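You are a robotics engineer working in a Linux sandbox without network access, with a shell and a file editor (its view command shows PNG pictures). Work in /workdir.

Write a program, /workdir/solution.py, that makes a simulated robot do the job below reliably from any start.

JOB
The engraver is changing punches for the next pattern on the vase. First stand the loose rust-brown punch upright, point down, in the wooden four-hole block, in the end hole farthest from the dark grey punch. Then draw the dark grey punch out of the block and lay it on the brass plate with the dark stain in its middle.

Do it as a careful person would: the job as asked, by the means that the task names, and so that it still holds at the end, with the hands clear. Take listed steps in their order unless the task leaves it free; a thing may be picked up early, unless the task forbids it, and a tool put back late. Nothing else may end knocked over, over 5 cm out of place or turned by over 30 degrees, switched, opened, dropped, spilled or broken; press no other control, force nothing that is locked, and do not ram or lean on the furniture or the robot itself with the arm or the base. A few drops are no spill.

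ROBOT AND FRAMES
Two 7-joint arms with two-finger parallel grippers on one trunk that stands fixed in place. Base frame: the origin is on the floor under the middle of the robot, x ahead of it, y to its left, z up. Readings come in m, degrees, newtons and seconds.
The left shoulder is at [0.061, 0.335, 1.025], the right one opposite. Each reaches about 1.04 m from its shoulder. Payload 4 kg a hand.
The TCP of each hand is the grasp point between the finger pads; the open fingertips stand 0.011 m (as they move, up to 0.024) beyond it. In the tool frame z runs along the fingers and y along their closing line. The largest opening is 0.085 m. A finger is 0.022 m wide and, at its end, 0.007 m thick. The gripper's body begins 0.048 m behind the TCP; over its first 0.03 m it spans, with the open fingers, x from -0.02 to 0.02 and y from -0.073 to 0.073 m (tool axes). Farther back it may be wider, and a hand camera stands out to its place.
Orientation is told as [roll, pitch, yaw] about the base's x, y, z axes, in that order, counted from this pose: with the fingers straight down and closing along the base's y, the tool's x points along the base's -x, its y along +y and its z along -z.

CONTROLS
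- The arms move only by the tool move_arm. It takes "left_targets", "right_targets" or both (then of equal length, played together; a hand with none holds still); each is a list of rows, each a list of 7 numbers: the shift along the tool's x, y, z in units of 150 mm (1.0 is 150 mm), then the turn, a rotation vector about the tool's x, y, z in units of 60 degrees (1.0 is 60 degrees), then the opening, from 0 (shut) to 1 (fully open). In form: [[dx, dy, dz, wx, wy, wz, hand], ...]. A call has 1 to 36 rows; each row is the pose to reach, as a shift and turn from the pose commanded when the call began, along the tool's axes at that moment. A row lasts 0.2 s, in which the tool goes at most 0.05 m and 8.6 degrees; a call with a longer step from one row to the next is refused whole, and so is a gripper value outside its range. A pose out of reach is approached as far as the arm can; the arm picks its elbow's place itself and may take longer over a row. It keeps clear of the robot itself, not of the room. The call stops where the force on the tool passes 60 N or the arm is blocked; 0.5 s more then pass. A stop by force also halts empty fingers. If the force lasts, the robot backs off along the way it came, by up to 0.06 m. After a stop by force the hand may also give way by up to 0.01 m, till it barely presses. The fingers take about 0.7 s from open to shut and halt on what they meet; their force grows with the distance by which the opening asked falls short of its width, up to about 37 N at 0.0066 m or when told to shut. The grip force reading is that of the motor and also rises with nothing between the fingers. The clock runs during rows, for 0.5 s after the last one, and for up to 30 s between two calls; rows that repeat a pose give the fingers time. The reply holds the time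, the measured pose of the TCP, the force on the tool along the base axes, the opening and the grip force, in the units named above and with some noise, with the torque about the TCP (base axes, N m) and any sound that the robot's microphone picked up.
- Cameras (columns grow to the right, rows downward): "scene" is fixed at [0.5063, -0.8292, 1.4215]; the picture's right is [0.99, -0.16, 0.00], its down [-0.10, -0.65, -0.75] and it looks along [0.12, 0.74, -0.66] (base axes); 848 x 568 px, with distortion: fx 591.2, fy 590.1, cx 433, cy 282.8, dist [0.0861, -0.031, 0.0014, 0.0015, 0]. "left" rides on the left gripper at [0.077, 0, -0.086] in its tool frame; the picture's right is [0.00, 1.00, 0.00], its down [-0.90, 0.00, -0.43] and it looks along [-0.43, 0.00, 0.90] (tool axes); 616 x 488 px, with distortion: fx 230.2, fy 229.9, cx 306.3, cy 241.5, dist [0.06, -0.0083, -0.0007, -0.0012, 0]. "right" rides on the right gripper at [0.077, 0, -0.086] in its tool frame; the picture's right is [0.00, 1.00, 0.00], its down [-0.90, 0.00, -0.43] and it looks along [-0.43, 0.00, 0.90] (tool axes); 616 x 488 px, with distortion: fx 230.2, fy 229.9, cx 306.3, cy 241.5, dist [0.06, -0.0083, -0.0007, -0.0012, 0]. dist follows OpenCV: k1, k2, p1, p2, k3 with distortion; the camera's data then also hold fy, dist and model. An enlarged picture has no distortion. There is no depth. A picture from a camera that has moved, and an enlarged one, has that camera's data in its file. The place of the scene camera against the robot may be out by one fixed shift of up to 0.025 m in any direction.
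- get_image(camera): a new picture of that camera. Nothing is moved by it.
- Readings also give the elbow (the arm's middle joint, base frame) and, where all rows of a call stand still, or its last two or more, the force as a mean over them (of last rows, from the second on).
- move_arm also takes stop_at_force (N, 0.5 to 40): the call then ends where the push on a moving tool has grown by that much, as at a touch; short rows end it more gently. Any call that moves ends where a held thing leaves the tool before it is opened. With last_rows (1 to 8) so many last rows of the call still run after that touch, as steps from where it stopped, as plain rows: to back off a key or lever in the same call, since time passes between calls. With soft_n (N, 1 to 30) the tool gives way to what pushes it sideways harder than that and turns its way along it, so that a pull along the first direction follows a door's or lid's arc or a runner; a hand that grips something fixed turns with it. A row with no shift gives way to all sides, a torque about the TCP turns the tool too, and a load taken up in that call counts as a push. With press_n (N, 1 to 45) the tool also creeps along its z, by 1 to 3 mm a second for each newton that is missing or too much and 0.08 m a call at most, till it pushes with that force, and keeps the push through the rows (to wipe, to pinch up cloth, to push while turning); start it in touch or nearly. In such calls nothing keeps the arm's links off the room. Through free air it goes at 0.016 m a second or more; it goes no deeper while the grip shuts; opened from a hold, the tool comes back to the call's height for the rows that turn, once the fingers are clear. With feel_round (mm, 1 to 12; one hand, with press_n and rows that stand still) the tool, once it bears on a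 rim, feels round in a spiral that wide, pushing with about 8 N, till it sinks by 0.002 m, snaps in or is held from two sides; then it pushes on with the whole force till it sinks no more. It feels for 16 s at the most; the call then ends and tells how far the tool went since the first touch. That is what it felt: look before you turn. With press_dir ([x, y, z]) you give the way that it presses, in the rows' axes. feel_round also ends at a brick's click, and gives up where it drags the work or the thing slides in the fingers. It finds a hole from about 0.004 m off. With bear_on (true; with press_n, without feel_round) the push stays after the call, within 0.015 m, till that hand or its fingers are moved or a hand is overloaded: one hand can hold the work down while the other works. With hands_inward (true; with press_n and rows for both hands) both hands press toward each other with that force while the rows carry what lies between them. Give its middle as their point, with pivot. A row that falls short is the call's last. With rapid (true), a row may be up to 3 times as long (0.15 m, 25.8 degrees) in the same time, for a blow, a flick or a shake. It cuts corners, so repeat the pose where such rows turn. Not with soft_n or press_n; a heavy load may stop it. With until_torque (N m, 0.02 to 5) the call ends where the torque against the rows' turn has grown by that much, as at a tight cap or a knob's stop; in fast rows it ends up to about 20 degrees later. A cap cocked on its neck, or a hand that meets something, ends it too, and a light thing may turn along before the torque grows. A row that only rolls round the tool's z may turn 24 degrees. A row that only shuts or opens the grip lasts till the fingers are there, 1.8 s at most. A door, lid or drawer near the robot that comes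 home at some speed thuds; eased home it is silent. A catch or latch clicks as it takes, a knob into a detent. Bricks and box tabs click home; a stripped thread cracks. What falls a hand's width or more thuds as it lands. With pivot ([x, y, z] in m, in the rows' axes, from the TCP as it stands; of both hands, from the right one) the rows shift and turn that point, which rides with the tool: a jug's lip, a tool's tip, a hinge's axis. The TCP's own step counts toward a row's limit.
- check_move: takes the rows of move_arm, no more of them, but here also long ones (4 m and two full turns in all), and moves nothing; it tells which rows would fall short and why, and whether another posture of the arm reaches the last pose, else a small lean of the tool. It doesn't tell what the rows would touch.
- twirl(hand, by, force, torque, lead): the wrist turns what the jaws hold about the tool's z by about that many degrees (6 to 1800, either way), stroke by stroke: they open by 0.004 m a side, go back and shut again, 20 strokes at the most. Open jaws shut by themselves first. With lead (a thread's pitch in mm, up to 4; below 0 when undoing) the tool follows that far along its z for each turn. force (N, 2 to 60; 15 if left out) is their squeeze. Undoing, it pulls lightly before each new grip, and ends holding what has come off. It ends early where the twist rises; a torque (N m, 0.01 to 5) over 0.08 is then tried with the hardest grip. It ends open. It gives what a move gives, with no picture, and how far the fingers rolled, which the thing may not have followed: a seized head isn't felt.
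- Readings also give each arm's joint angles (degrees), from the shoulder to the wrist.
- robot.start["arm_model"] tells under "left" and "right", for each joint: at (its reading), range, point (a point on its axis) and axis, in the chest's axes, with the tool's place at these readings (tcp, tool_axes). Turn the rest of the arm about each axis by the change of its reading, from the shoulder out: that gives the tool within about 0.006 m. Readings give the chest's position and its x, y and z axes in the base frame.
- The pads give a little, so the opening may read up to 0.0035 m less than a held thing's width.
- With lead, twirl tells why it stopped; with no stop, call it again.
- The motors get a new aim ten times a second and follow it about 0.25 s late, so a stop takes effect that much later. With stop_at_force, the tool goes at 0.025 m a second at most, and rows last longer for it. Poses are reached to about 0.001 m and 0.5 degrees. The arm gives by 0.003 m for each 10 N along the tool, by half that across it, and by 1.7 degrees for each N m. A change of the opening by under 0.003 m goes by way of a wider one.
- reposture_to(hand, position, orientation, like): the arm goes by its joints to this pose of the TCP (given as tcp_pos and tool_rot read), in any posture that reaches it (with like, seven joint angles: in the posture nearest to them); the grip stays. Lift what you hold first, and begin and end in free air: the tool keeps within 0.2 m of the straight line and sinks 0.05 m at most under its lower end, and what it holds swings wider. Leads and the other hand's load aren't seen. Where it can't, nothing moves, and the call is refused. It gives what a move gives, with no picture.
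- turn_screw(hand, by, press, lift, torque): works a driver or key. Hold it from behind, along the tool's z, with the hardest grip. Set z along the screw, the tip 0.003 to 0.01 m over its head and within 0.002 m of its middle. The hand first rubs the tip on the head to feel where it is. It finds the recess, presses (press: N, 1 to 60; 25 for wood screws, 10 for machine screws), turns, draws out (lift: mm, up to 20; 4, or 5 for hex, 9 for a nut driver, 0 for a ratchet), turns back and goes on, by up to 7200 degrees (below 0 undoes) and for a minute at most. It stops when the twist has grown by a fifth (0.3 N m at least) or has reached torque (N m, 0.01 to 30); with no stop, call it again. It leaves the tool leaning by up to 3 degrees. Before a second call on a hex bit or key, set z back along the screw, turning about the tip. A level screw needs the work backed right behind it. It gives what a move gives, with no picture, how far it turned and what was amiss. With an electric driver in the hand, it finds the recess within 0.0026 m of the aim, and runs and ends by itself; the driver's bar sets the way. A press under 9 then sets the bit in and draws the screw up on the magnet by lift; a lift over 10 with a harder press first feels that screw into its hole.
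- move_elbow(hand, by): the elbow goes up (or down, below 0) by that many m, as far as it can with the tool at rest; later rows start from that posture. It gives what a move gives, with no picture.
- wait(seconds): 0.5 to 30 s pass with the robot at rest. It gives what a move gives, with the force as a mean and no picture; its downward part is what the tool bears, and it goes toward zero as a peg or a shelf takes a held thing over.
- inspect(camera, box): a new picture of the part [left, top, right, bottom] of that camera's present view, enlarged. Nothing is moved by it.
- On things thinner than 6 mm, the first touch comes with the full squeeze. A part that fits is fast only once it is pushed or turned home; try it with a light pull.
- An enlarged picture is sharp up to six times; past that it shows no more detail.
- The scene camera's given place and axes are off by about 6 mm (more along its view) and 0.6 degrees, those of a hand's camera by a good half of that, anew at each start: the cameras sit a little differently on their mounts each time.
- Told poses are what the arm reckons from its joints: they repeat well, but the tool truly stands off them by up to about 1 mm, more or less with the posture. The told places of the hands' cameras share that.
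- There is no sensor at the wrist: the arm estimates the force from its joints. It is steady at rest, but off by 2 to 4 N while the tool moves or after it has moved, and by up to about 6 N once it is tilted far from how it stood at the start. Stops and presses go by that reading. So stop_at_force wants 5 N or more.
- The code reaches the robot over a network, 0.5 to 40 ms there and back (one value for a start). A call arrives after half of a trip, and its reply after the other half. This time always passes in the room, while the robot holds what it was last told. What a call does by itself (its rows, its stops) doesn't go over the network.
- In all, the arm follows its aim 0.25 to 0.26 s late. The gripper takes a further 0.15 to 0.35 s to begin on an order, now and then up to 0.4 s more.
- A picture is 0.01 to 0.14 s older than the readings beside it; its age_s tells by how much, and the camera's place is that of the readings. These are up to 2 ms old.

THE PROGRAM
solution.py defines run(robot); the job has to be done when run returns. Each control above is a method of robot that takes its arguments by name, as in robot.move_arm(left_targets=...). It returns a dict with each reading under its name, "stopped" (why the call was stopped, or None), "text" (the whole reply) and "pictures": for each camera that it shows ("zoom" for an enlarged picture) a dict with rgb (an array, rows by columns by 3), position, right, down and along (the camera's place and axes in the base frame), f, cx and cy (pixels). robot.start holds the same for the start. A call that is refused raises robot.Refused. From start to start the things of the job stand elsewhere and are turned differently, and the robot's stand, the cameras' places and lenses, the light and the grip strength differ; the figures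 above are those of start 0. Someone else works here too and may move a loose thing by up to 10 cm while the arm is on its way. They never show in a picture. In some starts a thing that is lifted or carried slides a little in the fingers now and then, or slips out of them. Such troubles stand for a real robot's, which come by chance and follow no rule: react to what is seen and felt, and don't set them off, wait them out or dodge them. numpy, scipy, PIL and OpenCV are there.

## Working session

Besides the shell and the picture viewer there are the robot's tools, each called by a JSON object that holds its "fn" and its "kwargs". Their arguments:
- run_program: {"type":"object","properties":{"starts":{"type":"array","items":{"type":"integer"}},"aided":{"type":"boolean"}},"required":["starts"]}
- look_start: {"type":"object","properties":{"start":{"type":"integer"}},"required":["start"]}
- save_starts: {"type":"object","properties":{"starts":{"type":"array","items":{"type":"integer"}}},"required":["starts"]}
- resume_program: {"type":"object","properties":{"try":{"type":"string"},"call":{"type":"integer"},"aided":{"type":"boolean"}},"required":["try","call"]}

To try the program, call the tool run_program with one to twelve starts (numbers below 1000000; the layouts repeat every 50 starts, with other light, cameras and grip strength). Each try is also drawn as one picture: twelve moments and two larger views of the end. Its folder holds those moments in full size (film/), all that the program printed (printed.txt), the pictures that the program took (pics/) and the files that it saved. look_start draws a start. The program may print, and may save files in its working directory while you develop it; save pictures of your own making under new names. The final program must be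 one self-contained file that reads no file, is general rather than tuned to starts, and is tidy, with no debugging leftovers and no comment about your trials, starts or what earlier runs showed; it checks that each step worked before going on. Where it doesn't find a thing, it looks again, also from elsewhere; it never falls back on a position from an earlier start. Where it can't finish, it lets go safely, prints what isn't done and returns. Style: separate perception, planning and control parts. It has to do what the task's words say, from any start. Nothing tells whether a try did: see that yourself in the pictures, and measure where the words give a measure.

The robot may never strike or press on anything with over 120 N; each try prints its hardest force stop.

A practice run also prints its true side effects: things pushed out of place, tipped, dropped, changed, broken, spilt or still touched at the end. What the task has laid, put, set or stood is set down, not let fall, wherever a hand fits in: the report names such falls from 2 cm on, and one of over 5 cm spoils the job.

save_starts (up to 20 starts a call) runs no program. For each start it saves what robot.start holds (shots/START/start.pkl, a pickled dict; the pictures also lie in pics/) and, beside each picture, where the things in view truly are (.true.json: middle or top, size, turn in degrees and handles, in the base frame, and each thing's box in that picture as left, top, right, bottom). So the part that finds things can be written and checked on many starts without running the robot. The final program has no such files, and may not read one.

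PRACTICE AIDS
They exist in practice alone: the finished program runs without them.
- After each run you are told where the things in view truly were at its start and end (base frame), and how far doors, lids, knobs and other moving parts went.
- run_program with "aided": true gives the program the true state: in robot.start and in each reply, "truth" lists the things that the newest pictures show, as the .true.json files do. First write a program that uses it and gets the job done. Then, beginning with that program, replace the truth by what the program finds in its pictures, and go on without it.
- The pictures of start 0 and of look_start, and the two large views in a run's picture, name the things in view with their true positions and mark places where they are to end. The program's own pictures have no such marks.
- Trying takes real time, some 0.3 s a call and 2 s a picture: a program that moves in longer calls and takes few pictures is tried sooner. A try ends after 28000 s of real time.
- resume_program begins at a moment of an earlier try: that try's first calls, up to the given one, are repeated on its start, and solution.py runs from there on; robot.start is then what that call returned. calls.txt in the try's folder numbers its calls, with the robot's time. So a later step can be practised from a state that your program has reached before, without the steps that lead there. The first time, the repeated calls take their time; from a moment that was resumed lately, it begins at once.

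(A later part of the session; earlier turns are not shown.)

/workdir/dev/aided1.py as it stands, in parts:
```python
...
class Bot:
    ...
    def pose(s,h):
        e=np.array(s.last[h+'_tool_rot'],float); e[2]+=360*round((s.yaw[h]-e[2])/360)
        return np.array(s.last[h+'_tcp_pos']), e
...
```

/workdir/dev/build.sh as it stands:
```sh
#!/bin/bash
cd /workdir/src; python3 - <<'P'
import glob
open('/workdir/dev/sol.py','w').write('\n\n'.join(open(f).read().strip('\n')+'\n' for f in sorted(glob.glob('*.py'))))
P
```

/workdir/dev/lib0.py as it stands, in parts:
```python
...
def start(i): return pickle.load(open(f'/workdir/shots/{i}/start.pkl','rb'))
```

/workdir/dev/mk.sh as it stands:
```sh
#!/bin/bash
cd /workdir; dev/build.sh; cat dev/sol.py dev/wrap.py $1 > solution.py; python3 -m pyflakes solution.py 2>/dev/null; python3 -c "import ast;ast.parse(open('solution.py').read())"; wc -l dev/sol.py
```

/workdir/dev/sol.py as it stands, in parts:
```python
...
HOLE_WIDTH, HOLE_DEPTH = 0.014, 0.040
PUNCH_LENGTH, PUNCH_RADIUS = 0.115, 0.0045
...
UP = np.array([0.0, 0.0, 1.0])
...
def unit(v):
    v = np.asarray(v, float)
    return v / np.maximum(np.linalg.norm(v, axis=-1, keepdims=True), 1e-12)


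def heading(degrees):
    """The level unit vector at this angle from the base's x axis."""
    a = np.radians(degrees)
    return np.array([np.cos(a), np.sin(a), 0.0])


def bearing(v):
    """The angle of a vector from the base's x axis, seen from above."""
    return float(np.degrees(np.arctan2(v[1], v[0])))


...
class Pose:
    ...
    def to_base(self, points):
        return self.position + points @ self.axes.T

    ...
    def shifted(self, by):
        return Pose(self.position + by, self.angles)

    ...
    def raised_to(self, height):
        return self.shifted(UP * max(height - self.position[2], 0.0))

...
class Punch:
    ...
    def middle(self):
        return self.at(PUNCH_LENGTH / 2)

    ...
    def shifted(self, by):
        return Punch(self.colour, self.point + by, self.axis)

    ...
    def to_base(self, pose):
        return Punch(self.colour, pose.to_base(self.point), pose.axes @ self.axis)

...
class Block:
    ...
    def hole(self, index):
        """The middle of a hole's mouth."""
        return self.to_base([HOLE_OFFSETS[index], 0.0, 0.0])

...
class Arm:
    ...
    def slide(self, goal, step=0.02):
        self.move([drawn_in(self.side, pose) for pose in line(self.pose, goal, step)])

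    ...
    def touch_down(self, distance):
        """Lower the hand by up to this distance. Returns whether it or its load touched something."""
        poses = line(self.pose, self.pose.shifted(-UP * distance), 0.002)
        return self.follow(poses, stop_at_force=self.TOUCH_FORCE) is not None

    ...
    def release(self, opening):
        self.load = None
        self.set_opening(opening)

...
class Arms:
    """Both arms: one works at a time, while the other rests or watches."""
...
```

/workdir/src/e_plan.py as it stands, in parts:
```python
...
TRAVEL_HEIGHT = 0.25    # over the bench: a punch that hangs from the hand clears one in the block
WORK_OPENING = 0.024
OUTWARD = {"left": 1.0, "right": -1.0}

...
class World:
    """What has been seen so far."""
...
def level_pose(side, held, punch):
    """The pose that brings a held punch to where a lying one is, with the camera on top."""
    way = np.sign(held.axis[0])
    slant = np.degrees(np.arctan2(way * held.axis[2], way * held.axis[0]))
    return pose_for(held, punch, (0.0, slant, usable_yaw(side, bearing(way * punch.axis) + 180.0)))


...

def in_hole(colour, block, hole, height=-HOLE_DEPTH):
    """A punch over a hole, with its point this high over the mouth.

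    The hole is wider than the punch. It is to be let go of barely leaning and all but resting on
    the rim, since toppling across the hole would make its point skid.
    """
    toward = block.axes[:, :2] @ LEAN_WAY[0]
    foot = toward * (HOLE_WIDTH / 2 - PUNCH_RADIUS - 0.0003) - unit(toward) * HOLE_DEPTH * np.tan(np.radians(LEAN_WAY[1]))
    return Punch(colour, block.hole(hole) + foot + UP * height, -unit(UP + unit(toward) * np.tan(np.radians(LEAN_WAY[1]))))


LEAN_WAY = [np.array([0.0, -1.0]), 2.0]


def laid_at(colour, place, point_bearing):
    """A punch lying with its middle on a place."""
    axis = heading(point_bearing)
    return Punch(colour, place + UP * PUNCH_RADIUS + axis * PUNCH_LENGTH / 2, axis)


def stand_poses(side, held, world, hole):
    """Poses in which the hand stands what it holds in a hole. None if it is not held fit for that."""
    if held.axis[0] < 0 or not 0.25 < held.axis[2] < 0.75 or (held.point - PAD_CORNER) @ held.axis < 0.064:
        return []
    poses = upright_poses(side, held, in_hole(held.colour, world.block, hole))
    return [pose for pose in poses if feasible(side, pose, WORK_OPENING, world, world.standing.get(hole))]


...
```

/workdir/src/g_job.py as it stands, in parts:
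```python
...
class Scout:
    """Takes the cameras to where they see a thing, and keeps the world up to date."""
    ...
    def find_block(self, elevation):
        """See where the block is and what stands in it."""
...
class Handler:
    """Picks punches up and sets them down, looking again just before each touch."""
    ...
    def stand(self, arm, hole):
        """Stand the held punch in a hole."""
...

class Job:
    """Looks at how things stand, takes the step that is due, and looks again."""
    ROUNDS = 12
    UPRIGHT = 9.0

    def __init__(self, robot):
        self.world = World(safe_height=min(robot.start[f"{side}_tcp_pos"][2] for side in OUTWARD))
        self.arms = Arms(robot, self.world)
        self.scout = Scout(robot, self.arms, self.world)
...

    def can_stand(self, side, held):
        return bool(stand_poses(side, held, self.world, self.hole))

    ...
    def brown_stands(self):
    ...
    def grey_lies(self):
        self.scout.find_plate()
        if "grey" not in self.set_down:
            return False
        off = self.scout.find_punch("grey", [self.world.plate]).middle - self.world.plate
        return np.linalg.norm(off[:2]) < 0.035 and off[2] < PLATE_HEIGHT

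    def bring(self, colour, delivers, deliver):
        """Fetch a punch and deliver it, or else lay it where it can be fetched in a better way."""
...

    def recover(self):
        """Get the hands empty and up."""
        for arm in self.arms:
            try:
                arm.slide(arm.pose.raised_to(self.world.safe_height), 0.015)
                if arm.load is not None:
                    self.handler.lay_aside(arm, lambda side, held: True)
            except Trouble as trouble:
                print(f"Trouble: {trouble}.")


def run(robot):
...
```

```bash
cd /workdir; python3 - <<'P'
import re
p='src/e_plan.py'; s=open(p).read()
a=s.index('def in_hole('); b=s.index('def laid_at(')
s=s[:a]+'''def in_hole(colour, block, hole, height=-HOLE_DEPTH):
    """A punch over a hole, with its point this high over the mouth.

    The hole is wider than the punch. It is let go of barely leaning, away from the robot, and all
    but resting on the rim, since toppling across the hole would make its point skid.
    """
    away = max((heading(block.yaw + angle) for angle in (0, 90, 180, 270)), key=lambda way: way[0])
    foot = away * (HOLE_WIDTH / 2 - PUNCH_RADIUS - 0.0003 - HOLE_DEPTH * RESTING_SLOPE)
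    return Punch(colour, block.hole(hole) + foot + UP * height, -unit(UP + away * RESTING_SLOPE))


'''+s[b:]
s=s.replace('''WORK_OPENING = 0.024
''','''RESTING_SLOPE = 0.035   # of a punch as it is let go of in its hole
WORK_OPENING = 0.024
''')
s=s.replace('"""Poses in which the hand stands what it holds in a hole. None if it is not held fit for that."""','"""Poses in which the hand stands what it holds in a hole, if it is held fit for that."""')
open(p,'w').write(s)

p='src/g_job.py'; s=open(p).read()
a=s.index('class Job:')
s=s[:a].rstrip('\n')+'''

    def let_go(self, arm):
        """Lower the held punch, level, onto whatever is under the hand, and let go."""
        punch = arm.load.to_base(arm.pose)
        level = level_pose(arm.side, arm.load, laid_at(punch.colour, punch.middle, bearing(punch.axis)))
        arm.slide(level)
        if arm.touch_down(punch.middle[2] - self.world.block.bench + 2 * self.PAST):
            arm.release(WORK_OPENING)
            arm.slide(arm.pose.shifted(UP * 0.05), 0.01)


class Job:
    """Looks at how things stand, takes the step that is due, and looks again."""
    STEPS = ("stand the brown punch in the block", "lay the grey punch on the plate")
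    ROUNDS = 14
    UPRIGHT = 9.0

    def __init__(self, robot):
        self.world = World(safe_height=min(robot.start[f"{side}_tcp_pos"][2] for side in OUTWARD))
        self.arms = Arms(robot, self.world)
        self.scout = Scout(robot, self.arms, self.world)
        self.handler = Handler(self.arms, self.scout, self.world)
        self.hole = None                                # the one for the brown punch
        self.last_seen = {"brown": [], "grey": []}
        self.set_down = set()                           # the punches last let go of where they belong
        self.straightenings = 3                         # how often a leaning punch may yet be stood anew
        self.undone = self.STEPS

    def run(self):
        for number in range(self.ROUNDS):
            if self.undone and not self.attempt(self.take_step, (50.0, 55.0, 45.0)[number % 3]):
                self.recover()
        for arm in self.arms:
            if arm.load is not None:
                self.attempt(self.handler.let_go, arm)
        for arm in self.arms:
            self.attempt(self.arms.rest, arm)
        print(f"Not seen to be done: {'; '.join(self.undone)}." if self.undone else "Both punches are in place.")

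    @staticmethod
    def attempt(action, *arguments):
        """Whether an action went through without trouble."""
        try:
            action(*arguments)
        except Trouble as trouble:
            print(f"Trouble: {trouble}.")
            return False
        return True

    def take_step(self, elevation):
        self.scout.find_block(elevation)
        if not self.brown_stands():
            self.undone = self.STEPS
            self.bring("brown", self.can_stand, lambda arm: self.handler.stand(arm, self.hole))
            return
        self.undone, self.straightenings = self.STEPS[1:], 0
        if self.grey_lies():
            self.undone = ()
        else:
            self.bring("grey", self.can_lay, self.handler.lay_on_plate)

'''+s[s.index('    def can_stand('):s.index('    def recover(')]+'''    def recover(self):
        """Get the hands up and empty."""
        for arm in self.arms:
            self.attempt(arm.slide, arm.pose.raised_to(self.world.safe_height), 0.015)
            if arm.load is not None:
                self.attempt(self.handler.lay_aside, arm, lambda side, held: True)


def run(robot):
    Job(robot).run()
'''
open(p,'w').write(s)
P
dev/mk.sh
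```

```text
1426 dev/sol.py
```

{"fn": "run_program", "kwargs": {"starts": [12,13,14,15,16,17,18,19], "aided": true}}

```text
start 12: the program ran to its end; ended at 137 s after 83 calls; force stops 0; side effects: none; picture: runs/009_start12/film.png
truly, at the start (base frame, m): engraving punch middle [0.721, 0.207, 0.724], turned -91.0 degrees; punch block hole top [0.75, -0.11, 0.732], turned -90.0 degrees; dot punch middle [0.754, 0.01, 0.789], turned -90.0 degrees; tarnished brass plate middle [0.733, -0.405, 0.73], turned 108.0 degrees; punch block middle [0.75, -0.05, 0.746], turned -90.0 degrees; wooden beater middle [0.77, 0.37, 0.736], turned 0.0 degrees
truly, at the end (base frame, m): engraving punch middle [0.753, -0.11, 0.789], turned -168.0 degrees; punch block hole top [0.75, -0.11, 0.732], turned -90.0 degrees; dot punch middle [0.733, -0.405, 0.728], turned 150.0 degrees; tarnished brass plate middle [0.733, -0.405, 0.73], turned 108.0 degrees; wooden beater middle [0.77, 0.37, 0.736], turned 0.0 degrees
Both punches are in place.
calls 83 time 137.3

start 13: the program ran to its end; ended at 141 s after 88 calls; force stops 0; side effects: none; picture: runs/009_start13/film.png
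truly, at the start (base frame, m): engraving punch middle [0.721, 0.307, 0.724], turned -91.0 degrees; punch block hole top [0.75, -0.01, 0.732], turned -90.0 degrees; dot punch middle [0.754, 0.11, 0.789], turned -90.0 degrees; tarnished brass plate middle [0.722, -0.256, 0.73], turned 153.0 degrees
truly, at the end (base frame, m): engraving punch middle [0.754, -0.01, 0.789], turned -168.0 degrees; punch block hole top [0.75, -0.01, 0.732], turned -90.0 degrees; dot punch middle [0.721, -0.255, 0.728], turned 45.0 degrees; tarnished brass plate middle [0.722, -0.256, 0.73], turned 153.0 degrees; wooden beater middle [0.77, 0.47, 0.736], turned 0.0 degrees
Both punches are in place.
calls 88 time 140.8

start 14: the program ran to its end; ended at 135 s after 83 calls; force stops 0; side effects: none; picture: runs/009_start14/film.png
truly, at the start (base frame, m): engraving punch middle [0.671, 0.207, 0.724], turned -91.0 degrees; punch block hole top [0.7, -0.11, 0.732], turned -90.0 degrees; dot punch middle [0.704, 0.01, 0.789], turned -90.0 degrees; tarnished brass plate middle [0.725, -0.415, 0.73], turned 179.0 degrees; punch block middle [0.7, -0.05, 0.746], turned -90.0 degrees; wooden beater middle [0.72, 0.37, 0.736], turned 0.0 degrees
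truly, at the end (base frame, m): engraving punch middle [0.703, -0.11, 0.789], turned -168.0 degrees; punch block hole top [0.7, -0.11, 0.732], turned -90.0 degrees; dot punch middle [0.724, -0.416, 0.728], turned 150.0 degrees; tarnished brass plate middle [0.725, -0.415, 0.73], turned 179.0 degrees; wooden beater middle [0.72, 0.37, 0.736], turned 0.0 degrees
Both punches are in place.
calls 83 time 134.8

start 15: the program ran to its end; ended at 141 s after 90 calls; force stops 0; side effects: none; picture: runs/009_start15/film.png
truly, at the start (base frame, m): engraving punch middle [0.671, 0.257, 0.724], turned -91.0 degrees; punch block hole top [0.7, -0.06, 0.732], turned -90.0 degrees; dot punch middle [0.704, 0.06, 0.789], turned -90.0 degrees; tarnished brass plate middle [0.744, -0.366, 0.73], turned -171.0 degrees; wooden beater middle [0.72, 0.42, 0.736], turned 0.0 degrees; punch block middle [0.7, 0.0, 0.746], turned -90.0 degrees; empty sachet middle [0.862, 0.203, 0.721], its own corners [[0.862, 0.241, 0.722], [0.855, 0.16, 0.721], [0.899, 0.211, 0.72], [0.899, 0.211, 0.72]], 100% lying open; torn sachet corner middle [0.938, 0.25, 0.721], its own corners [[0.923, 0.258, 0.721], [0.932, 0.239, 0.72], [0.95, 0.239, 0.721], [0.947, 0.264, 0.721]], 100% lying open
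truly, at the end (base frame, m): engraving punch middle [0.704, -0.059, 0.789], turned -169.0 degrees; punch block hole top [0.7, -0.06, 0.732], turned -90.0 degrees; dot punch middle [0.741, -0.363, 0.729], turned 150.0 degrees; tarnished brass plate middle [0.744, -0.366, 0.73], turned -171.0 degrees; wooden beater middle [0.72, 0.42, 0.736], turned 0.0 degrees
Both punches are in place.
calls 90 time 140.7

start 16: the program ran to its end; ended at 139 s after 95 calls; force stops 0; side effects: none; picture: runs/009_start16/film.png
truly, at the start (base frame, m): engraving punch middle [0.721, 0.257, 0.724], turned -91.0 degrees; punch block hole top [0.75, -0.06, 0.732], turned -90.0 degrees; dot punch middle [0.754, 0.06, 0.789], turned -90.0 degrees; tarnished brass plate middle [0.715, -0.28, 0.73], turned 43.0 degrees; punch block middle [0.75, 0.0, 0.746], turned -90.0 degrees
truly, at the end (base frame, m): engraving punch middle [0.753, -0.06, 0.789], turned -168.0 degrees; punch block hole top [0.75, -0.06, 0.732], turned -90.0 degrees; dot punch middle [0.715, -0.279, 0.728], turned 166.0 degrees; tarnished brass plate middle [0.715, -0.28, 0.73], turned 43.0 degrees; wooden beater middle [0.77, 0.42, 0.736], turned 0.0 degrees
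Both punches are in place.
calls 95 time 138.7

start 17: the program ran to its end; ended at 147 s after 90 calls; force stops 0; side effects: none; picture: runs/009_start17/film.png
truly, at the start (base frame, m): engraving punch middle [0.721, 0.257, 0.724], turned -91.0 degrees; punch block hole top [0.75, -0.06, 0.732], turned -90.0 degrees; dot punch middle [0.754, 0.06, 0.789], turned -90.0 degrees; tarnished brass plate middle [0.702, -0.232, 0.73], turned -3.0 degrees; punch block middle [0.75, 0.0, 0.746], turned -90.0 degrees; wooden beater middle [0.77, 0.42, 0.736], turned 0.0 degrees
truly, at the end (base frame, m): engraving punch middle [0.754, -0.059, 0.789], turned -168.0 degrees; punch block hole top [0.75, -0.06, 0.732], turned -90.0 degrees; dot punch middle [0.701, -0.233, 0.728], turned 45.0 degrees; tarnished brass plate middle [0.702, -0.232, 0.73], turned -3.0 degrees; wooden beater middle [0.77, 0.42, 0.736], turned 0.0 degrees
Both punches are in place.
calls 90 time 146.6

start 18: the program ran to its end; ended at 132 s after 84 calls; force stops 0; side effects: none; picture: runs/009_start18/film.png
truly, at the start (base frame, m): engraving punch middle [0.671, 0.257, 0.724], turned -91.0 degrees; punch block hole top [0.7, -0.06, 0.732], turned -90.0 degrees; dot punch middle [0.704, 0.06, 0.789], turned -90.0 degrees; tarnished brass plate middle [0.703, -0.332, 0.73], turned -58.0 degrees; wooden beater middle [0.72, 0.42, 0.736], turned 0.0 degrees; punch block middle [0.7, 0.0, 0.746], turned -90.0 degrees; empty sachet middle [0.862, 0.203, 0.721], its own corners [[0.862, 0.241, 0.722], [0.855, 0.16, 0.721], [0.899, 0.211, 0.72], [0.899, 0.211, 0.72]], 100% lying open
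truly, at the end (base frame, m): engraving punch middle [0.703, -0.06, 0.789], turned -168.0 degrees; punch block hole top [0.7, -0.06, 0.732], turned -90.0 degrees; dot punch middle [0.702, -0.333, 0.728], turned 165.0 degrees; tarnished brass plate middle [0.703, -0.332, 0.73], turned -58.0 degrees; wooden beater middle [0.72, 0.42, 0.736], turned 0.0 degrees
Both punches are in place.
calls 84 time 132.1

start 19: the program ran to its end; ended at 135 s after 87 calls; force stops 0; side effects: none; picture: runs/009_start19/film.png
truly, at the start (base frame, m): engraving punch middle [0.671, 0.207, 0.724], turned -91.0 degrees; punch block hole top [0.7, -0.11, 0.732], turned -90.0 degrees; dot punch middle [0.704, 0.01, 0.789], turned -90.0 degrees; tarnished brass plate middle [0.708, -0.383, 0.73], turned -102.0 degrees; punch block middle [0.7, -0.05, 0.746], turned -90.0 degrees
truly, at the end (base frame, m): engraving punch middle [0.704, -0.109, 0.789], turned -168.0 degrees; punch block hole top [0.7, -0.11, 0.732], turned -90.0 degrees; dot punch middle [0.707, -0.385, 0.728], turned 166.0 degrees; tarnished brass plate middle [0.708, -0.383, 0.73], turned -102.0 degrees; wooden beater middle [0.72, 0.37, 0.736], turned 0.0 degrees
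Both punches are in place.
calls 87 time 135.1
```

View /workdir/runs/009_start15/film.png

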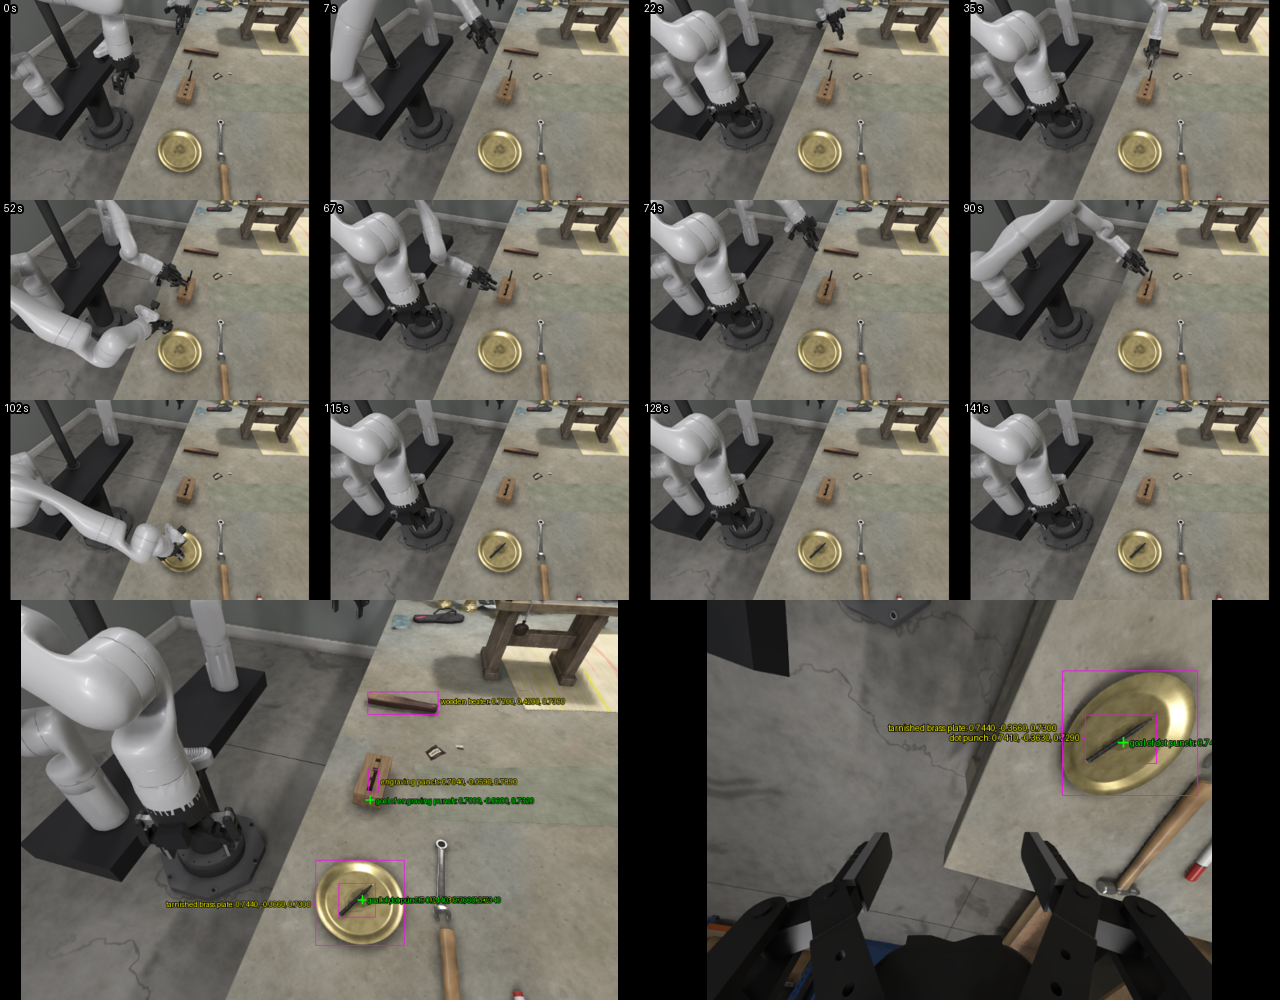

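```bash
cd /workdir; ls runs/009_start15; cut -c1-260 runs/009_start15/trace.txt | head -150
```

```text
calls.txt
film
film.png
log.pkl
pics
printed.txt
solution.py
trace.txt
1 get_image scene<block_places<find_block<take_step<attempt {'camera': 'scene'}
     spot_blocks ['block [0.6912, -0.0064, 0.77] -90.2', 'block [1.0276, 0.1102, 1.1823] 65.9']
2 3.2 travel<rest<use<nearest<find_block left 13 [0.4802, 0.4801, 0.9917] [0.0, 0.0, 69.8] F [-0.1, -1.2, 0.2] w 0.0852 q [-42, 25, -32, 89, 14, 70, 117] e [0.19, 0.45, 1.41]  
3 6.7 travel<over<find_block<take_step<attempt right 14 [0.5957, 0.0151, 1.0065] [0.1, -40.1, -12.6] F [0.5, 0.7, -1.2] w 0.0852 q [29, 38, -35, 81, 66, 66, 84] e [0.29, -0.21, 1.36]  
4 get_image look<find_block<take_step<attempt {'camera': 'right'}
     calibrate_mount ['[0.0018, -0.0022, -0.002, -0.0036, -0.0041, 0.0031]', '0.9727470666508783']
     spot_blocks ['block [0.7042, 0.0003, 0.7696] -89.5', 'block [0.6694, -0.2373, 0.9909] -56.9']
     refine_block block [0.6997, 0.0007, 0.7728] -89.6
5 8.7 travel<over<stereo<find_block<take_step right 4 [0.592, -0.037, 1.0041] [0.2, -40.1, -12.6] F [0.0, 1.7, -0.2] w 0.0852 q [22, 34, -37, 90, 67, 62, 82] e [0.28, -0.25, 1.38]  
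6 inspect zoom<stereo<find_block<take_step<attempt {'camera': 'right', 'box': [234, 23, 480, 218]}
7 10.6 travel<over<stereo<find_block<take_step right 7 [0.6165, 0.0807, 1.0022] [0.1, -39.9, -12.2] F [0.3, -0.5, -1.3] w 0.0852 q [35, 46, -34, 66, 67, 72, 88] e [0.31, -0.16, 1.32]  
8 inspect zoom<stereo<find_block<take_step<attempt {'camera': 'right', 'box': [132, 30, 371, 219]}
     refine_block block [0.7004, 0.0008, 0.7734] -89.6
     find_standing_punches {0: 'grey mid [0.7028, 0.0611, 0.7908] pt [0.6996, 0.0609, 0.7334] ax [-0.056, -0.003, -0.998] lean 3.2'}
9 16.3 travel<rest<use<nearest<wide_views right 23 [0.4805, -0.4797, 1.0044] [0.1, -0.4, -69.8] F [0.5, 1.2, -0.9] w 0.0852 q [-45, 25, -37, 88, 16, 72, 115] e [0.18, -0.46, 1.41]  
10 19.8 travel<over<wide_views<find_punch<bring left 15 [0.6919, 0.1956, 0.9765] [0.2, -19.9, 28.3] F [0.8, 0.5, 0.4] w 0.0852 q [4, 43, -32, 65, 41, 69, 113] e [0.35, 0.32, 1.33]  
11 get_image look<wide_views<find_punch<bring<take_step<attempt {'camera': 'left'}
     calibrate_mount ['[-0.0026, -0.0015, 0.0026, -0.0012, 0.0007, 0.0041]', '0.9990505863997069']
     spot_lying_punches ['brown mid [0.6664, 0.2648, 0.7259] pt [0.6664, 0.3223, 0.7259] ax [0.0, 1.0, 0.0] lean 90.0', 'brown mid [0.6544, 0.4068, 0.7259] pt [0.7119, 0.4068, 0.7259] ax [1.0, 0.0, 0.0] lean 90.0', 'brown mid [0.7904, 0.4488, 0.7259] pt [0.847
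     spot_lying_punches ['brown mid [0.6884, 0.0928, 0.7779] pt [0.6311, 0.0978, 0.7779] ax [-0.996, 0.087, 0.0] lean 90.0', 'brown mid [0.7204, 0.0468, 0.7779] pt [0.6733, 0.0798, 0.7779] ax [-0.819, 0.574, 0.0] lean 90.0']
12 21.8 travel<over<stereo<find_punch<bring left 3 [0.6905, 0.2087, 0.9821] [-0.5, -20.3, 33.5] F [1.2, -0.1, 0.1] w 0.0852 q [3, 42, -31, 65, 40, 70, 109] e [0.34, 0.32, 1.34]  
13 inspect zoom<stereo<find_punch<bring<take_step<attempt {'camera': 'left', 'box': [289, 74, 420, 178]}
14 23.8 travel<over<stereo<find_punch<bring left 7 [0.6241, 0.3086, 0.9818] [0.1, -20.0, 33.2] F [0.7, 0.9, 0.0] w 0.0852 q [-11, 32, -33, 85, 38, 59, 113] e [0.27, 0.38, 1.39]  
15 inspect zoom<stereo<find_punch<bring<take_step<attempt {'camera': 'left', 'box': [188, 74, 324, 182]}
     track_lying_punch brown mid [0.6687, 0.2658, 0.7259] pt [0.6694, 0.3233, 0.7259] ax [0.013, 1.0, 0.0] lean 90.0
     track_lying_punch brown mid [0.6685, 0.2558, 0.726] pt [0.6678, 0.1983, 0.7256] ax [-0.012, -1.0, -0.007] lean 89.6
     confirm_lying_punch brown mid [0.6686, 0.2579, 0.7255] pt [0.6679, 0.2004, 0.7255] ax [-0.014, -1.0, 0.0] lean 90.0
16 check can_follow<reaches<pick<bring every row is in reach
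17 28.6 travel<close_in_on_lying<pick<bring<take_step left 19 [0.6701, 0.3185, 0.8157] [-0.1, 30.1, 89.1] F [-0.5, -0.9, 0.4] w 0.0852 q [-28, 64, -36, 62, 2, 65, 99] e [0.39, 0.51, 1.21]  
18 get_image look<close_in_on_lying<pick<bring<take_step<attempt {'camera': 'left'}
19 inspect zoom<corrected<close_in_on_lying<pick<bring<take_step<attempt {'camera': 'left', 'box': [191, 126, 427, 314]}
     track_lying_punch brown mid [0.6701, 0.2574, 0.7255] pt [0.6694, 0.1999, 0.7254] ax [-0.012, -1.0, -0.0] lean 90.0
20 30.3 slide<close_in_on_lying<pick<bring<take_step left 3 [0.6706, 0.2777, 0.7831] [0.0, 30.0, 89.1] F [0.8, -0.5, -0.3] w 0.0245 q [-25, 66, -35, 64, 2, 59, 97] e [0.4, 0.49, 1.2]  
21 inspect zoom<corrected<close_in_on_lying<pick<bring<take_step<attempt {'camera': 'left', 'box': [164, 153, 456, 385]}
     track_lying_punch brown mid [0.67, 0.2573, 0.7254] pt [0.6695, 0.1998, 0.7254] ax [-0.01, -1.0, -0.0] lean 90.0
22 31.9 ease<close_in_on_lying<pick<bring<take_step left 5 [0.6707, 0.2786, 0.7618] [0.0, 30.0, 89.1] F [1.9, 0.1, 0.1] w 0.0245 q [-25, 68, -35, 64, 3, 58, 97] e [0.41, 0.5, 1.19]  
23 inspect zoom<corrected<close_in_on_lying<pick<bring<take_step<attempt {'camera': 'left', 'box': [144, 137, 478, 402]}
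     track_lying_punch brown mid [0.6703, 0.2574, 0.7254] pt [0.6695, 0.1999, 0.7254] ax [-0.013, -1.0, 0.0] lean 90.0
24 32.6 slide<close_in_on_lying<pick<bring<take_step left 1 [0.6712, 0.2777, 0.7595] [0.0, 30.0, 89.1] F [1.3, 0.5, -0.5] w 0.0245 q [-24, 68, -35, 64, 3, 58, 97] e [0.41, 0.5, 1.19]  
25 35.4 touch_down<close_in_on_lying<pick<bring<take_step<attempt left 15 [0.6714, 0.2778, 0.7455] [0.0, 30.0, 89.1] F [1.2, -0.3, 0.8] w 0.0245 q [-24, 69, -35, 64, 3, 56, 98] e [0.41, 0.5, 1.18] stopped in row 11 (left hand): the force on the tool changed by
26 36.9 set_opening<pick<bring<take_step<attempt left 3 [0.6718, 0.277, 0.746] [-0.6, 29.9, 88.8] F [1.7, -0.3, 0.9] w 0.0091 q [-24, 69, -35, 65, 3, 56, 98] e [0.41, 0.5, 1.18]  
27 39.0 slide<pick<bring<take_step<attempt left 8 [0.6714, 0.2773, 0.8053] [-0.2, 29.9, 89.1] F [-0.6, -0.5, -1.1] w 0.0091 q [-25, 64, -36, 64, 2, 61, 96] e [0.4, 0.49, 1.21]  
      TRUE engraving punch [0.671, 0.258, 0.784] -156.0 90
28 inspect zoom<check_load<pick<bring<take_step<attempt {'camera': 'left', 'box': [161, 116, 460, 353]}
     find_held_punch brown mid [0.6704, 0.2573, 0.7833] pt [0.6695, 0.1999, 0.7834] ax [-0.016, -1.0, 0.002] lean 90.1
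29 check can_follow<reaches<hover<stand every row is in reach
30 45.0 travel<hover<stand<bring left 27 [0.6828, -0.0656, 0.9213] [0.3, -58.2, 11.7] F [0.6, 0.9, 0.0] w 0.0091 q [48, 53, -6, 76, 81, 54, 63] e [0.29, 0.09, 1.28]  
      TRUE engraving punch [0.704, -0.061, 0.902] -169.0 1
31 48.2 travel<stand<bring<take_step right 14 [0.6387, -0.3204, 0.8869] [0.1, 55.0, -103.3] F [0.8, 1.3, -1.7] w 0.0852 q [-46, 62, -44, 78, -20, 58, 108] e [0.31, -0.6, 1.22]  
32 inspect zoom<watch_load<aim_at_hole<stand<bring<take_step {'camera': 'right', 'box': [156, 0, 443, 227]}
     refine_block block [0.697, 0.0025, 0.7677] -89.5
33 get_image look<watch_load<aim_at_hole<stand<bring<take_step {'camera': 'left'}
     refine_block block [0.6982, 0.0005, 0.7698] -89.7
34 inspect zoom<watch_load<aim_at_hole<stand<bring<take_step {'camera': 'left', 'box': [160, 117, 458, 353]}
     find_held_punch brown mid [0.7041, -0.0601, 0.9039] pt [0.7031, -0.0599, 0.8465] ax [-0.017, 0.003, -1.0] lean 1.0
35 51.6 ease<aim_at_hole<stand<bring left 12 [0.6829, -0.064, 0.8636] [0.4, -57.6, 11.7] F [1.6, 1.1, -1.1] w 0.0091 q [48, 58, -4, 76, 84, 52, 57] e [0.3, 0.07, 1.25]  
      TRUE engraving punch [0.704, -0.06, 0.844] -169.0 2
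36 inspect zoom<watch_load<aim_at_hole<stand<bring<take_step {'camera': 'right', 'box': [207, 53, 395, 203]}
     refine_block block [0.6965, 0.0017, 0.7688] -89.4
37 get_image look<watch_load<aim_at_hole<stand<bring<take_step {'camera': 'left'}
     refine_block block [0.6984, 0.0005, 0.7697] -90.2
38 inspect zoom<watch_load<aim_at_hole<stand<bring<take_step {'camera': 'left', 'box': [161, 125, 459, 361]}
     find_held_punch brown mid [0.7046, -0.0588, 0.8456] pt [0.703, -0.0591, 0.7881] ax [-0.028, -0.005, -1.0] lean 1.6
39 52.7 ease<aim_at_hole<stand<bring left 1 [0.6824, -0.0645, 0.8635] [1.1, -57.0, 11.1] F [1.3, 1.6, -1.4] w 0.0091 q [48, 58, -4, 76, 83, 52, 58] e [0.3, 0.07, 1.25]  
40 inspect zoom<watch_load<aim_at_hole<stand<bring<take_step {'camera': 'right', 'box': [207, 54, 395, 203]}
     refine_block block [0.6964, 0.0016, 0.7689] -89.6
41 get_image look<watch_load<aim_at_hole<stand<bring<take_step {'camera': 'left'}
     refine_block block [0.6986, 0.0006, 0.7699] -90.1
42 inspect zoom<watch_load<aim_at_hole<stand<bring<take_step {'camera': 'left', 'box': [161, 124, 458, 359]}
     find_held_punch brown mid [0.7036, -0.0589, 0.8453] pt [0.7012, -0.059, 0.7878] ax [-0.043, -0.001, -0.999] lean 2.5
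43 60.0 touch_down<stand<bring<take_step<attempt left 36 [0.6829, -0.0643, 0.809] [1.1, -57.1, 11.1] F [0.9, 0.8, 0.6] w 0.0091 q [49, 63, -2, 76, 86, 50, 52] e [0.31, 0.05, 1.21] stopped in row 32 (left hand): the force on the tool changed by as much as was a
      TRUE engraving punch [0.703, -0.06, 0.789] -169.0 4
44 61.6 set_opening<release<stand<bring left 3 [0.6822, -0.0644, 0.8091] [1.1, -57.1, 11.1] F [0.6, 0.7, -0.6] w 0.0365 q [49, 63, -2, 76, 86, 50, 52] e [0.31, 0.05, 1.21]  
45 63.5 slide<stand<bring<take_step left 7 [0.6326, -0.0747, 0.8411] [1.1, -57.0, 11.1] F [1.2, 1.5, -1.4] w 0.0365 q [53, 58, -4, 82, 84, 54, 50] e [0.28, 0.05, 1.25]  
46 67.0 travel<rest<use<nearest<find_block right 15 [0.4804, -0.4786, 1.0014] [0.2, 0.1, -70.0] F [0.4, 1.3, -3.3] w 0.0852 q [-45, 25, -37, 88, 16, 72, 115] e [0.18, -0.46, 1.41]  
47 69.5 travel<over<find_block<take_step<attempt left 10 [0.6253, -0.0164, 1.0185] [0.1, -34.9, 12.4] F [0.4, 0.5, -0.1] w 0.0852 q [33, 38, -21, 70, 49, 64, 100] e [0.28, 0.19, 1.36]  
48 get_image look<find_block<take_step<attempt {'camera': 'left'}
     refine_block block [0.6983, 0.0002, 0.7696] -89.8
49 71.0 travel<over<stereo<find_block<take_step left 5 [0.6357, -0.0758, 1.0071] [0.2, -35.3, 11.9] F [0.5, 0.8, 0.0] w 0.0852 q [39, 46, -20, 58, 50, 68, 101] e [0.3, 0.15, 1.32]  
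50 inspect zoom<stereo<find_block<take_step<attempt {'camera': 'left', 'box': [245, 27, 480, 213]}
51 73.0 travel<over<stereo<find_block<take_step left 7 [0.6111, 0.0427, 1.008] [0.0, -35.3, 12.0] F [0.8, 1.2, 0.2] w 0.0852 q [28, 32, -20, 84, 50, 55, 98] e [0.26, 0.23, 1.38]  
52 inspect zoom<stereo<find_block<take_step<attempt {'camera': 'left', 'box': [135, 24, 374, 213]}
     refine_block block [0.6983, 0.0008, 0.7699] -89.8
     find_standing_punches {0: 'grey mid [0.7025, 0.061, 0.7874] pt [0.6983, 0.0608, 0.7301] ax [-0.073, -0.003, -0.997] lean 4.2', 3: 'brown mid [0.7034, -0.0584, 0.7872] pt [0.6975, -0.0589, 0.73] ax [-0.102, -0.01, -0.995] lean 5.9'}
53 get_image scene<plate_places<wide_views<find_plate {'camera': 'scene'}
     refine_plate [0.734, -0.3811, 0.7179]
     find_plate [0.734, -0.3811, 0.7179]
54 77.9 travel<rest<use<nearest<wide_views left 19 [0.4791, 0.4795, 0.9953] [-0.2, 0.2, 70.2] F [1.3, 0.7, 1.5] w 0.0852 q [-29, 22, -13, 90, 5, 69, 125] e [0.19, 0.41, 1.42]  
55 80.8 travel<over<wide_views right 12 [0.7265, -0.3746, 0.9727] [-0.4, -20.1, -43.9] F [1.0, 2.1, -0.1] w 0.0852 q [-11, 46, -31, 59, 41, 71, 115] e [0.36, -0.39, 1.32]  
56 get_image look<wide_views<find_plate<grey_lies {'camera': 'right'}
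     refine_plate [0.742, -0.3656, 0.7179]
     find_plate [0.742, -0.3656, 0.7179]
57 check can_follow<reaches<pick<bring every row is in reach
58 85.8 travel<close_in_on_standing<pick<bring<take_step right 21 [0.6295, 0.0792, 0.9001] [-1.2, -55.9, -11.0] F [-0.8, 0.6, 1.5] w 0.0852 q [46, 54, -18, 80, 86, 63, 58] e [0.3, -0.09, 1.28]  
59 get_image look<close_in_on_standing<pick<bring<take_step<attempt {'camera': 'right'}
     refine_block block [0.6993, 0.001, 0.7722] -89.5
60 89.7 ease<close_in_on_standing<pick<bring<take_step right 16 [0.6622, 0.0708, 0.8292] [-2.0, -56.0, -10.3] F [-0.8, -0.1, -2.0] w 0.036 q [44, 62, -16, 77, 91, 59, 54] e [0.33, -0.08, 1.23]  
61 inspect zoom<close_in_on_standing<pick<bring<take_step<attempt {'camera': 'right', 'box': [207, 196, 402, 351]}
     track_standing_punch grey mid [0.7032, 0.0615, 0.7897] pt [0.6991, 0.0615, 0.7323] ax [-0.071, -0.0, -0.997] lean 4.1
62 91.4 ease<close_in_on_standing<pick<bring<take_step right 6 [0.6865, 0.0653, 0.8124] [-2.0, -56.0, -10.3] F [-0.5, 1.2, -1.8] w 0.036 q [43, 64, -15, 74, 92, 57, 55] e [0.34, -0.08, 1.21]  
63 93.2 set_opening<pick<bring<take_step<attempt right 3 [0.6866, 0.0653, 0.8128] [-2.0, -56.0, -10.3] F [0.1, 0.8, -1.4] w 0.0101 q [43, 64, -15, 74, 92, 57, 55] e [0.34, -0.08, 1.21]  
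64 95.2 slide<pick<bring<take_step<attempt right 8 [0.6863, 0.0652, 0.8727] [-2.0, -56.0, -10.3] F [0.6, 0.3, -4.1] w 0.0101 q [42, 58, -16, 74, 88, 58, 62] e [0.33, -0.1, 1.25]  
      TRUE dot punch [0.704, 0.06, 0.849] -90.0 4
65 inspect zoom<check_load<pick<bring<take_step<attempt {'camera': 'right', 'box': [157, 118, 451, 351]}
     find_held_punch grey mid [0.703, 0.0609, 0.849] pt [0.6988, 0.0614, 0.7916] ax [-0.073, 0.009, -0.997] lean 4.2
66 check can_follow<reaches<hover<lay_on_plate every row is in reach
67 102.4 travel<hover<lay_on_plate<bring<take_step right 33 [0.7301, -0.3849, 0.7791] [0.2, 30.2, -119.4] F [0.8, 1.1, -0.5] w 0.0101 q [-36, 69, -43, 64, 14, 49, 71] e [0.37, -0.56, 1.18]  
      TRUE dot punch [0.741, -0.367, 0.76] 150.0 90
68 inspect zoom<check_load<lay_on_plate<bring<take_step<attempt {'camera': 'right', 'box': [157, 116, 452, 349]}
     find_held_punch grey mid [0.7401, -0.366, 0.7598] pt [0.7691, -0.3163, 0.7603] ax [0.503, 0.864, 0.008] lean 90.5
69 get_image look<lay_on_plate<bring<take_step<attempt {'camera': 'right'}
     refine_plate [0.7431, -0.3645, 0.7179]
70 103.2 slide<lay_on_plate<bring<take_step<attempt right 1 [0.7329, -0.3832, 0.7789] [0.1, 30.1, -119.4] F [0.0, 1.3, -1.4] w 0.0101 q [-35, 69, -43, 63, 14, 49, 71] e [0.38, -0.56, 1.18]  
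      TRUE dot punch [0.744, -0.365, 0.759] 150.0 90
71 107.4 touch_down<lay<lay_on_plate<bring<take_step<attempt right 26 [0.7337, -0.3829, 0.751] [0.2, 30.1, -119.4] F [-3.5, 2.8, -1.2] w 0.0101 q [-35, 71, -43, 63, 14, 47, 72] e [0.38, -0.56, 1.16] stopped in row 18 (right hand): the force on the tool changed
      TRUE dot punch [0.744, -0.365, 0.732] 150.0 90
72 109.1 set_opening<release<lay<lay_on_plate<bring right 3 [0.7337, -0.383, 0.751] [0.2, 30.1, -119.4] F [-3.3, 2.7, -1.4] w 0.0235 q [-35, 71, -43, 63, 14, 47, 72] e [0.38, -0.56, 1.16]  
      TRUE dot punch [0.741, -0.363, 0.729] 150.0 89
73 110.8 slide<lay<lay_on_plate<bring<take_step right 6 [0.7332, -0.3828, 0.8008] [0.1, 30.1, -119.5] F [-0.5, 1.8, -2.0] w 0.0235 q [-35, 67, -44, 63, 13, 51, 70] e [0.37, -0.56, 1.19]  
74 114.9 travel<rest<use<nearest<find_block right 18 [0.4796, -0.4804, 1.0] [0.3, 0.0, -69.9] F [2.2, 1.6, -1.5] w 0.0235 q [-54, 30, -55, 88, 25, 74, 107] e [0.18, -0.5, 1.39]  
75 119.6 travel<over<find_block<take_step<attempt left 21 [0.583, -0.0251, 0.9982] [0.0, -45.2, 12.3] F [1.4, 0.6, 0.6] w 0.0852 q [41, 36, -19, 86, 65, 60, 78] e [0.25, 0.17, 1.37]  
76 get_image look<find_block<take_step<attempt {'camera': 'left'}
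     refine_block block [0.6985, 0.0003, 0.7688] -89.7
77 121.2 travel<over<stereo<find_block<take_step left 5 [0.5957, -0.084, 0.9895] [0.0, -45.2, 12.4] F [0.9, 1.6, 0.0] w 0.0852 q [45, 43, -19, 73, 64, 64, 81] e [0.27, 0.13, 1.34]  
78 inspect zoom<stereo<find_block<take_step<attempt {'camera': 'left', 'box': [239, 24, 486, 220]}
79 123.1 travel<over<stereo<find_block<take_step left 7 [0.5713, 0.034, 0.9909] [-0.1, -44.7, 12.4] F [1.1, 1.4, 0.1] w 0.0852 q [37, 30, -18, 97, 67, 53, 74] e [0.23, 0.21, 1.39]  
80 inspect zoom<stereo<find_block<take_step<attempt {'camera': 'left', 'box': [129, 22, 379, 220]}
     refine_block block [0.6981, 0.0008, 0.7698] -89.8
     find_standing_punches {3: 'brown mid [0.7032, -0.0583, 0.7871] pt [0.6971, -0.059, 0.73] ax [-0.106, -0.012, -0.994] lean 6.1'}
81 127.9 travel<rest<use<nearest<wide_views left 19 [0.4831, 0.4799, 0.9984] [-0.1, -0.1, 69.7] F [0.0, 0.0, 0.5] w 0.0852 q [-28, 22, -12, 89, 5, 70, 125] e [0.19, 0.41, 1.42]  
82 131.8 travel<over<wide_views right 13 [0.7352, -0.3571, 0.9725] [-0.4, -20.1, -42.5] F [-1.3, 2.3, -0.1] w 0.0847 q [-13, 51, -45, 57, 52, 76, 111] e [0.37, -0.41, 1.29]  
83 get_image look<wide_views<find_plate<grey_lies {'camera': 'right'}
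     refine_plate [0.7423, -0.3659, 0.7178]
     find_plate [0.7423, -0.3659, 0.7178]
84 133.0 travel<over<wide_views<find_punch<grey_lies right 3 [0.735, -0.3582, 0.974] [0.1, -20.0, -42.6] F [-0.2, 0.5, 0.1] w 0.0847 q [-14, 50, -45, 57, 52, 76, 111] e [0.37, -0.41, 1.3]  
85 get_image look<wide_views<find_punch<grey_lies<take_step<attempt {'camera': 'right'}
     spot_lying_punches ['grey mid [0.7403, -0.3659, 0.7223] pt [0.7691, -0.3161, 0.7223] ax [0.5, 0.866, 0.0] lean 90.0', 'grey mid [0.9403, -0.4459, 0.7223] pt [0.9304, -0.3893, 0.7223] ax [-0.174, 0.985, 0.0] lean 90.0', 'grey mid [0.6643, -0.3059, 0.7223] 
     spot_lying_punches []
86 134.8 travel<over<stereo<find_punch<grey_lies right 5 [0.6923, -0.4027, 0.9777] [0.2, -20.0, -42.6] F [-0.6, 1.9, -2.4] w 0.0847 q [-23, 45, -48, 69, 51, 71, 110] e [0.33, -0.45, 1.32]  
87 inspect zoom<stereo<find_punch<grey_lies<take_step<attempt {'camera': 'right', 'box': [284, 75, 423, 185]}
88 136.7 travel<over<stereo<find_punch<grey_lies right 7 [0.7737, -0.3132, 0.9771] [0.1, -20.0, -42.7] F [-0.9, 0.0, -0.5] w 0.0847 q [-5, 56, -43, 42, 53, 82, 114] e [0.41, -0.37, 1.26]  
89 inspect zoom<stereo<find_punch<grey_lies<take_step<attempt {'camera': 'right', 'box': [192, 79, 325, 184]}
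     track_lying_punch grey mid [0.7449, -0.3628, 0.7224] pt [0.7731, -0.3128, 0.7224] ax [0.492, 0.871, -0.0] lean 90.0
     track_lying_punch grey mid [0.7387, -0.3737, 0.7224] pt [0.7102, -0.4237, 0.7224] ax [-0.494, -0.869, 0.0] lean 90.0
     confirm_lying_punch grey mid [0.7446, -0.3674, 0.7175] pt [0.7748, -0.3189, 0.7107] ax [0.525, 0.843, -0.117] lean 83.3
90 140.7 travel<rest<attempt right 15 [0.4798, -0.479, 0.9974] [0.0, -0.3, -70.2] F [0.4, 2.4, -1.0] w 0.0847 q [-54, 31, -56, 88, 26, 74, 105] e [0.18, -0.51, 1.39]  
PRINT Both punches are in place.
```

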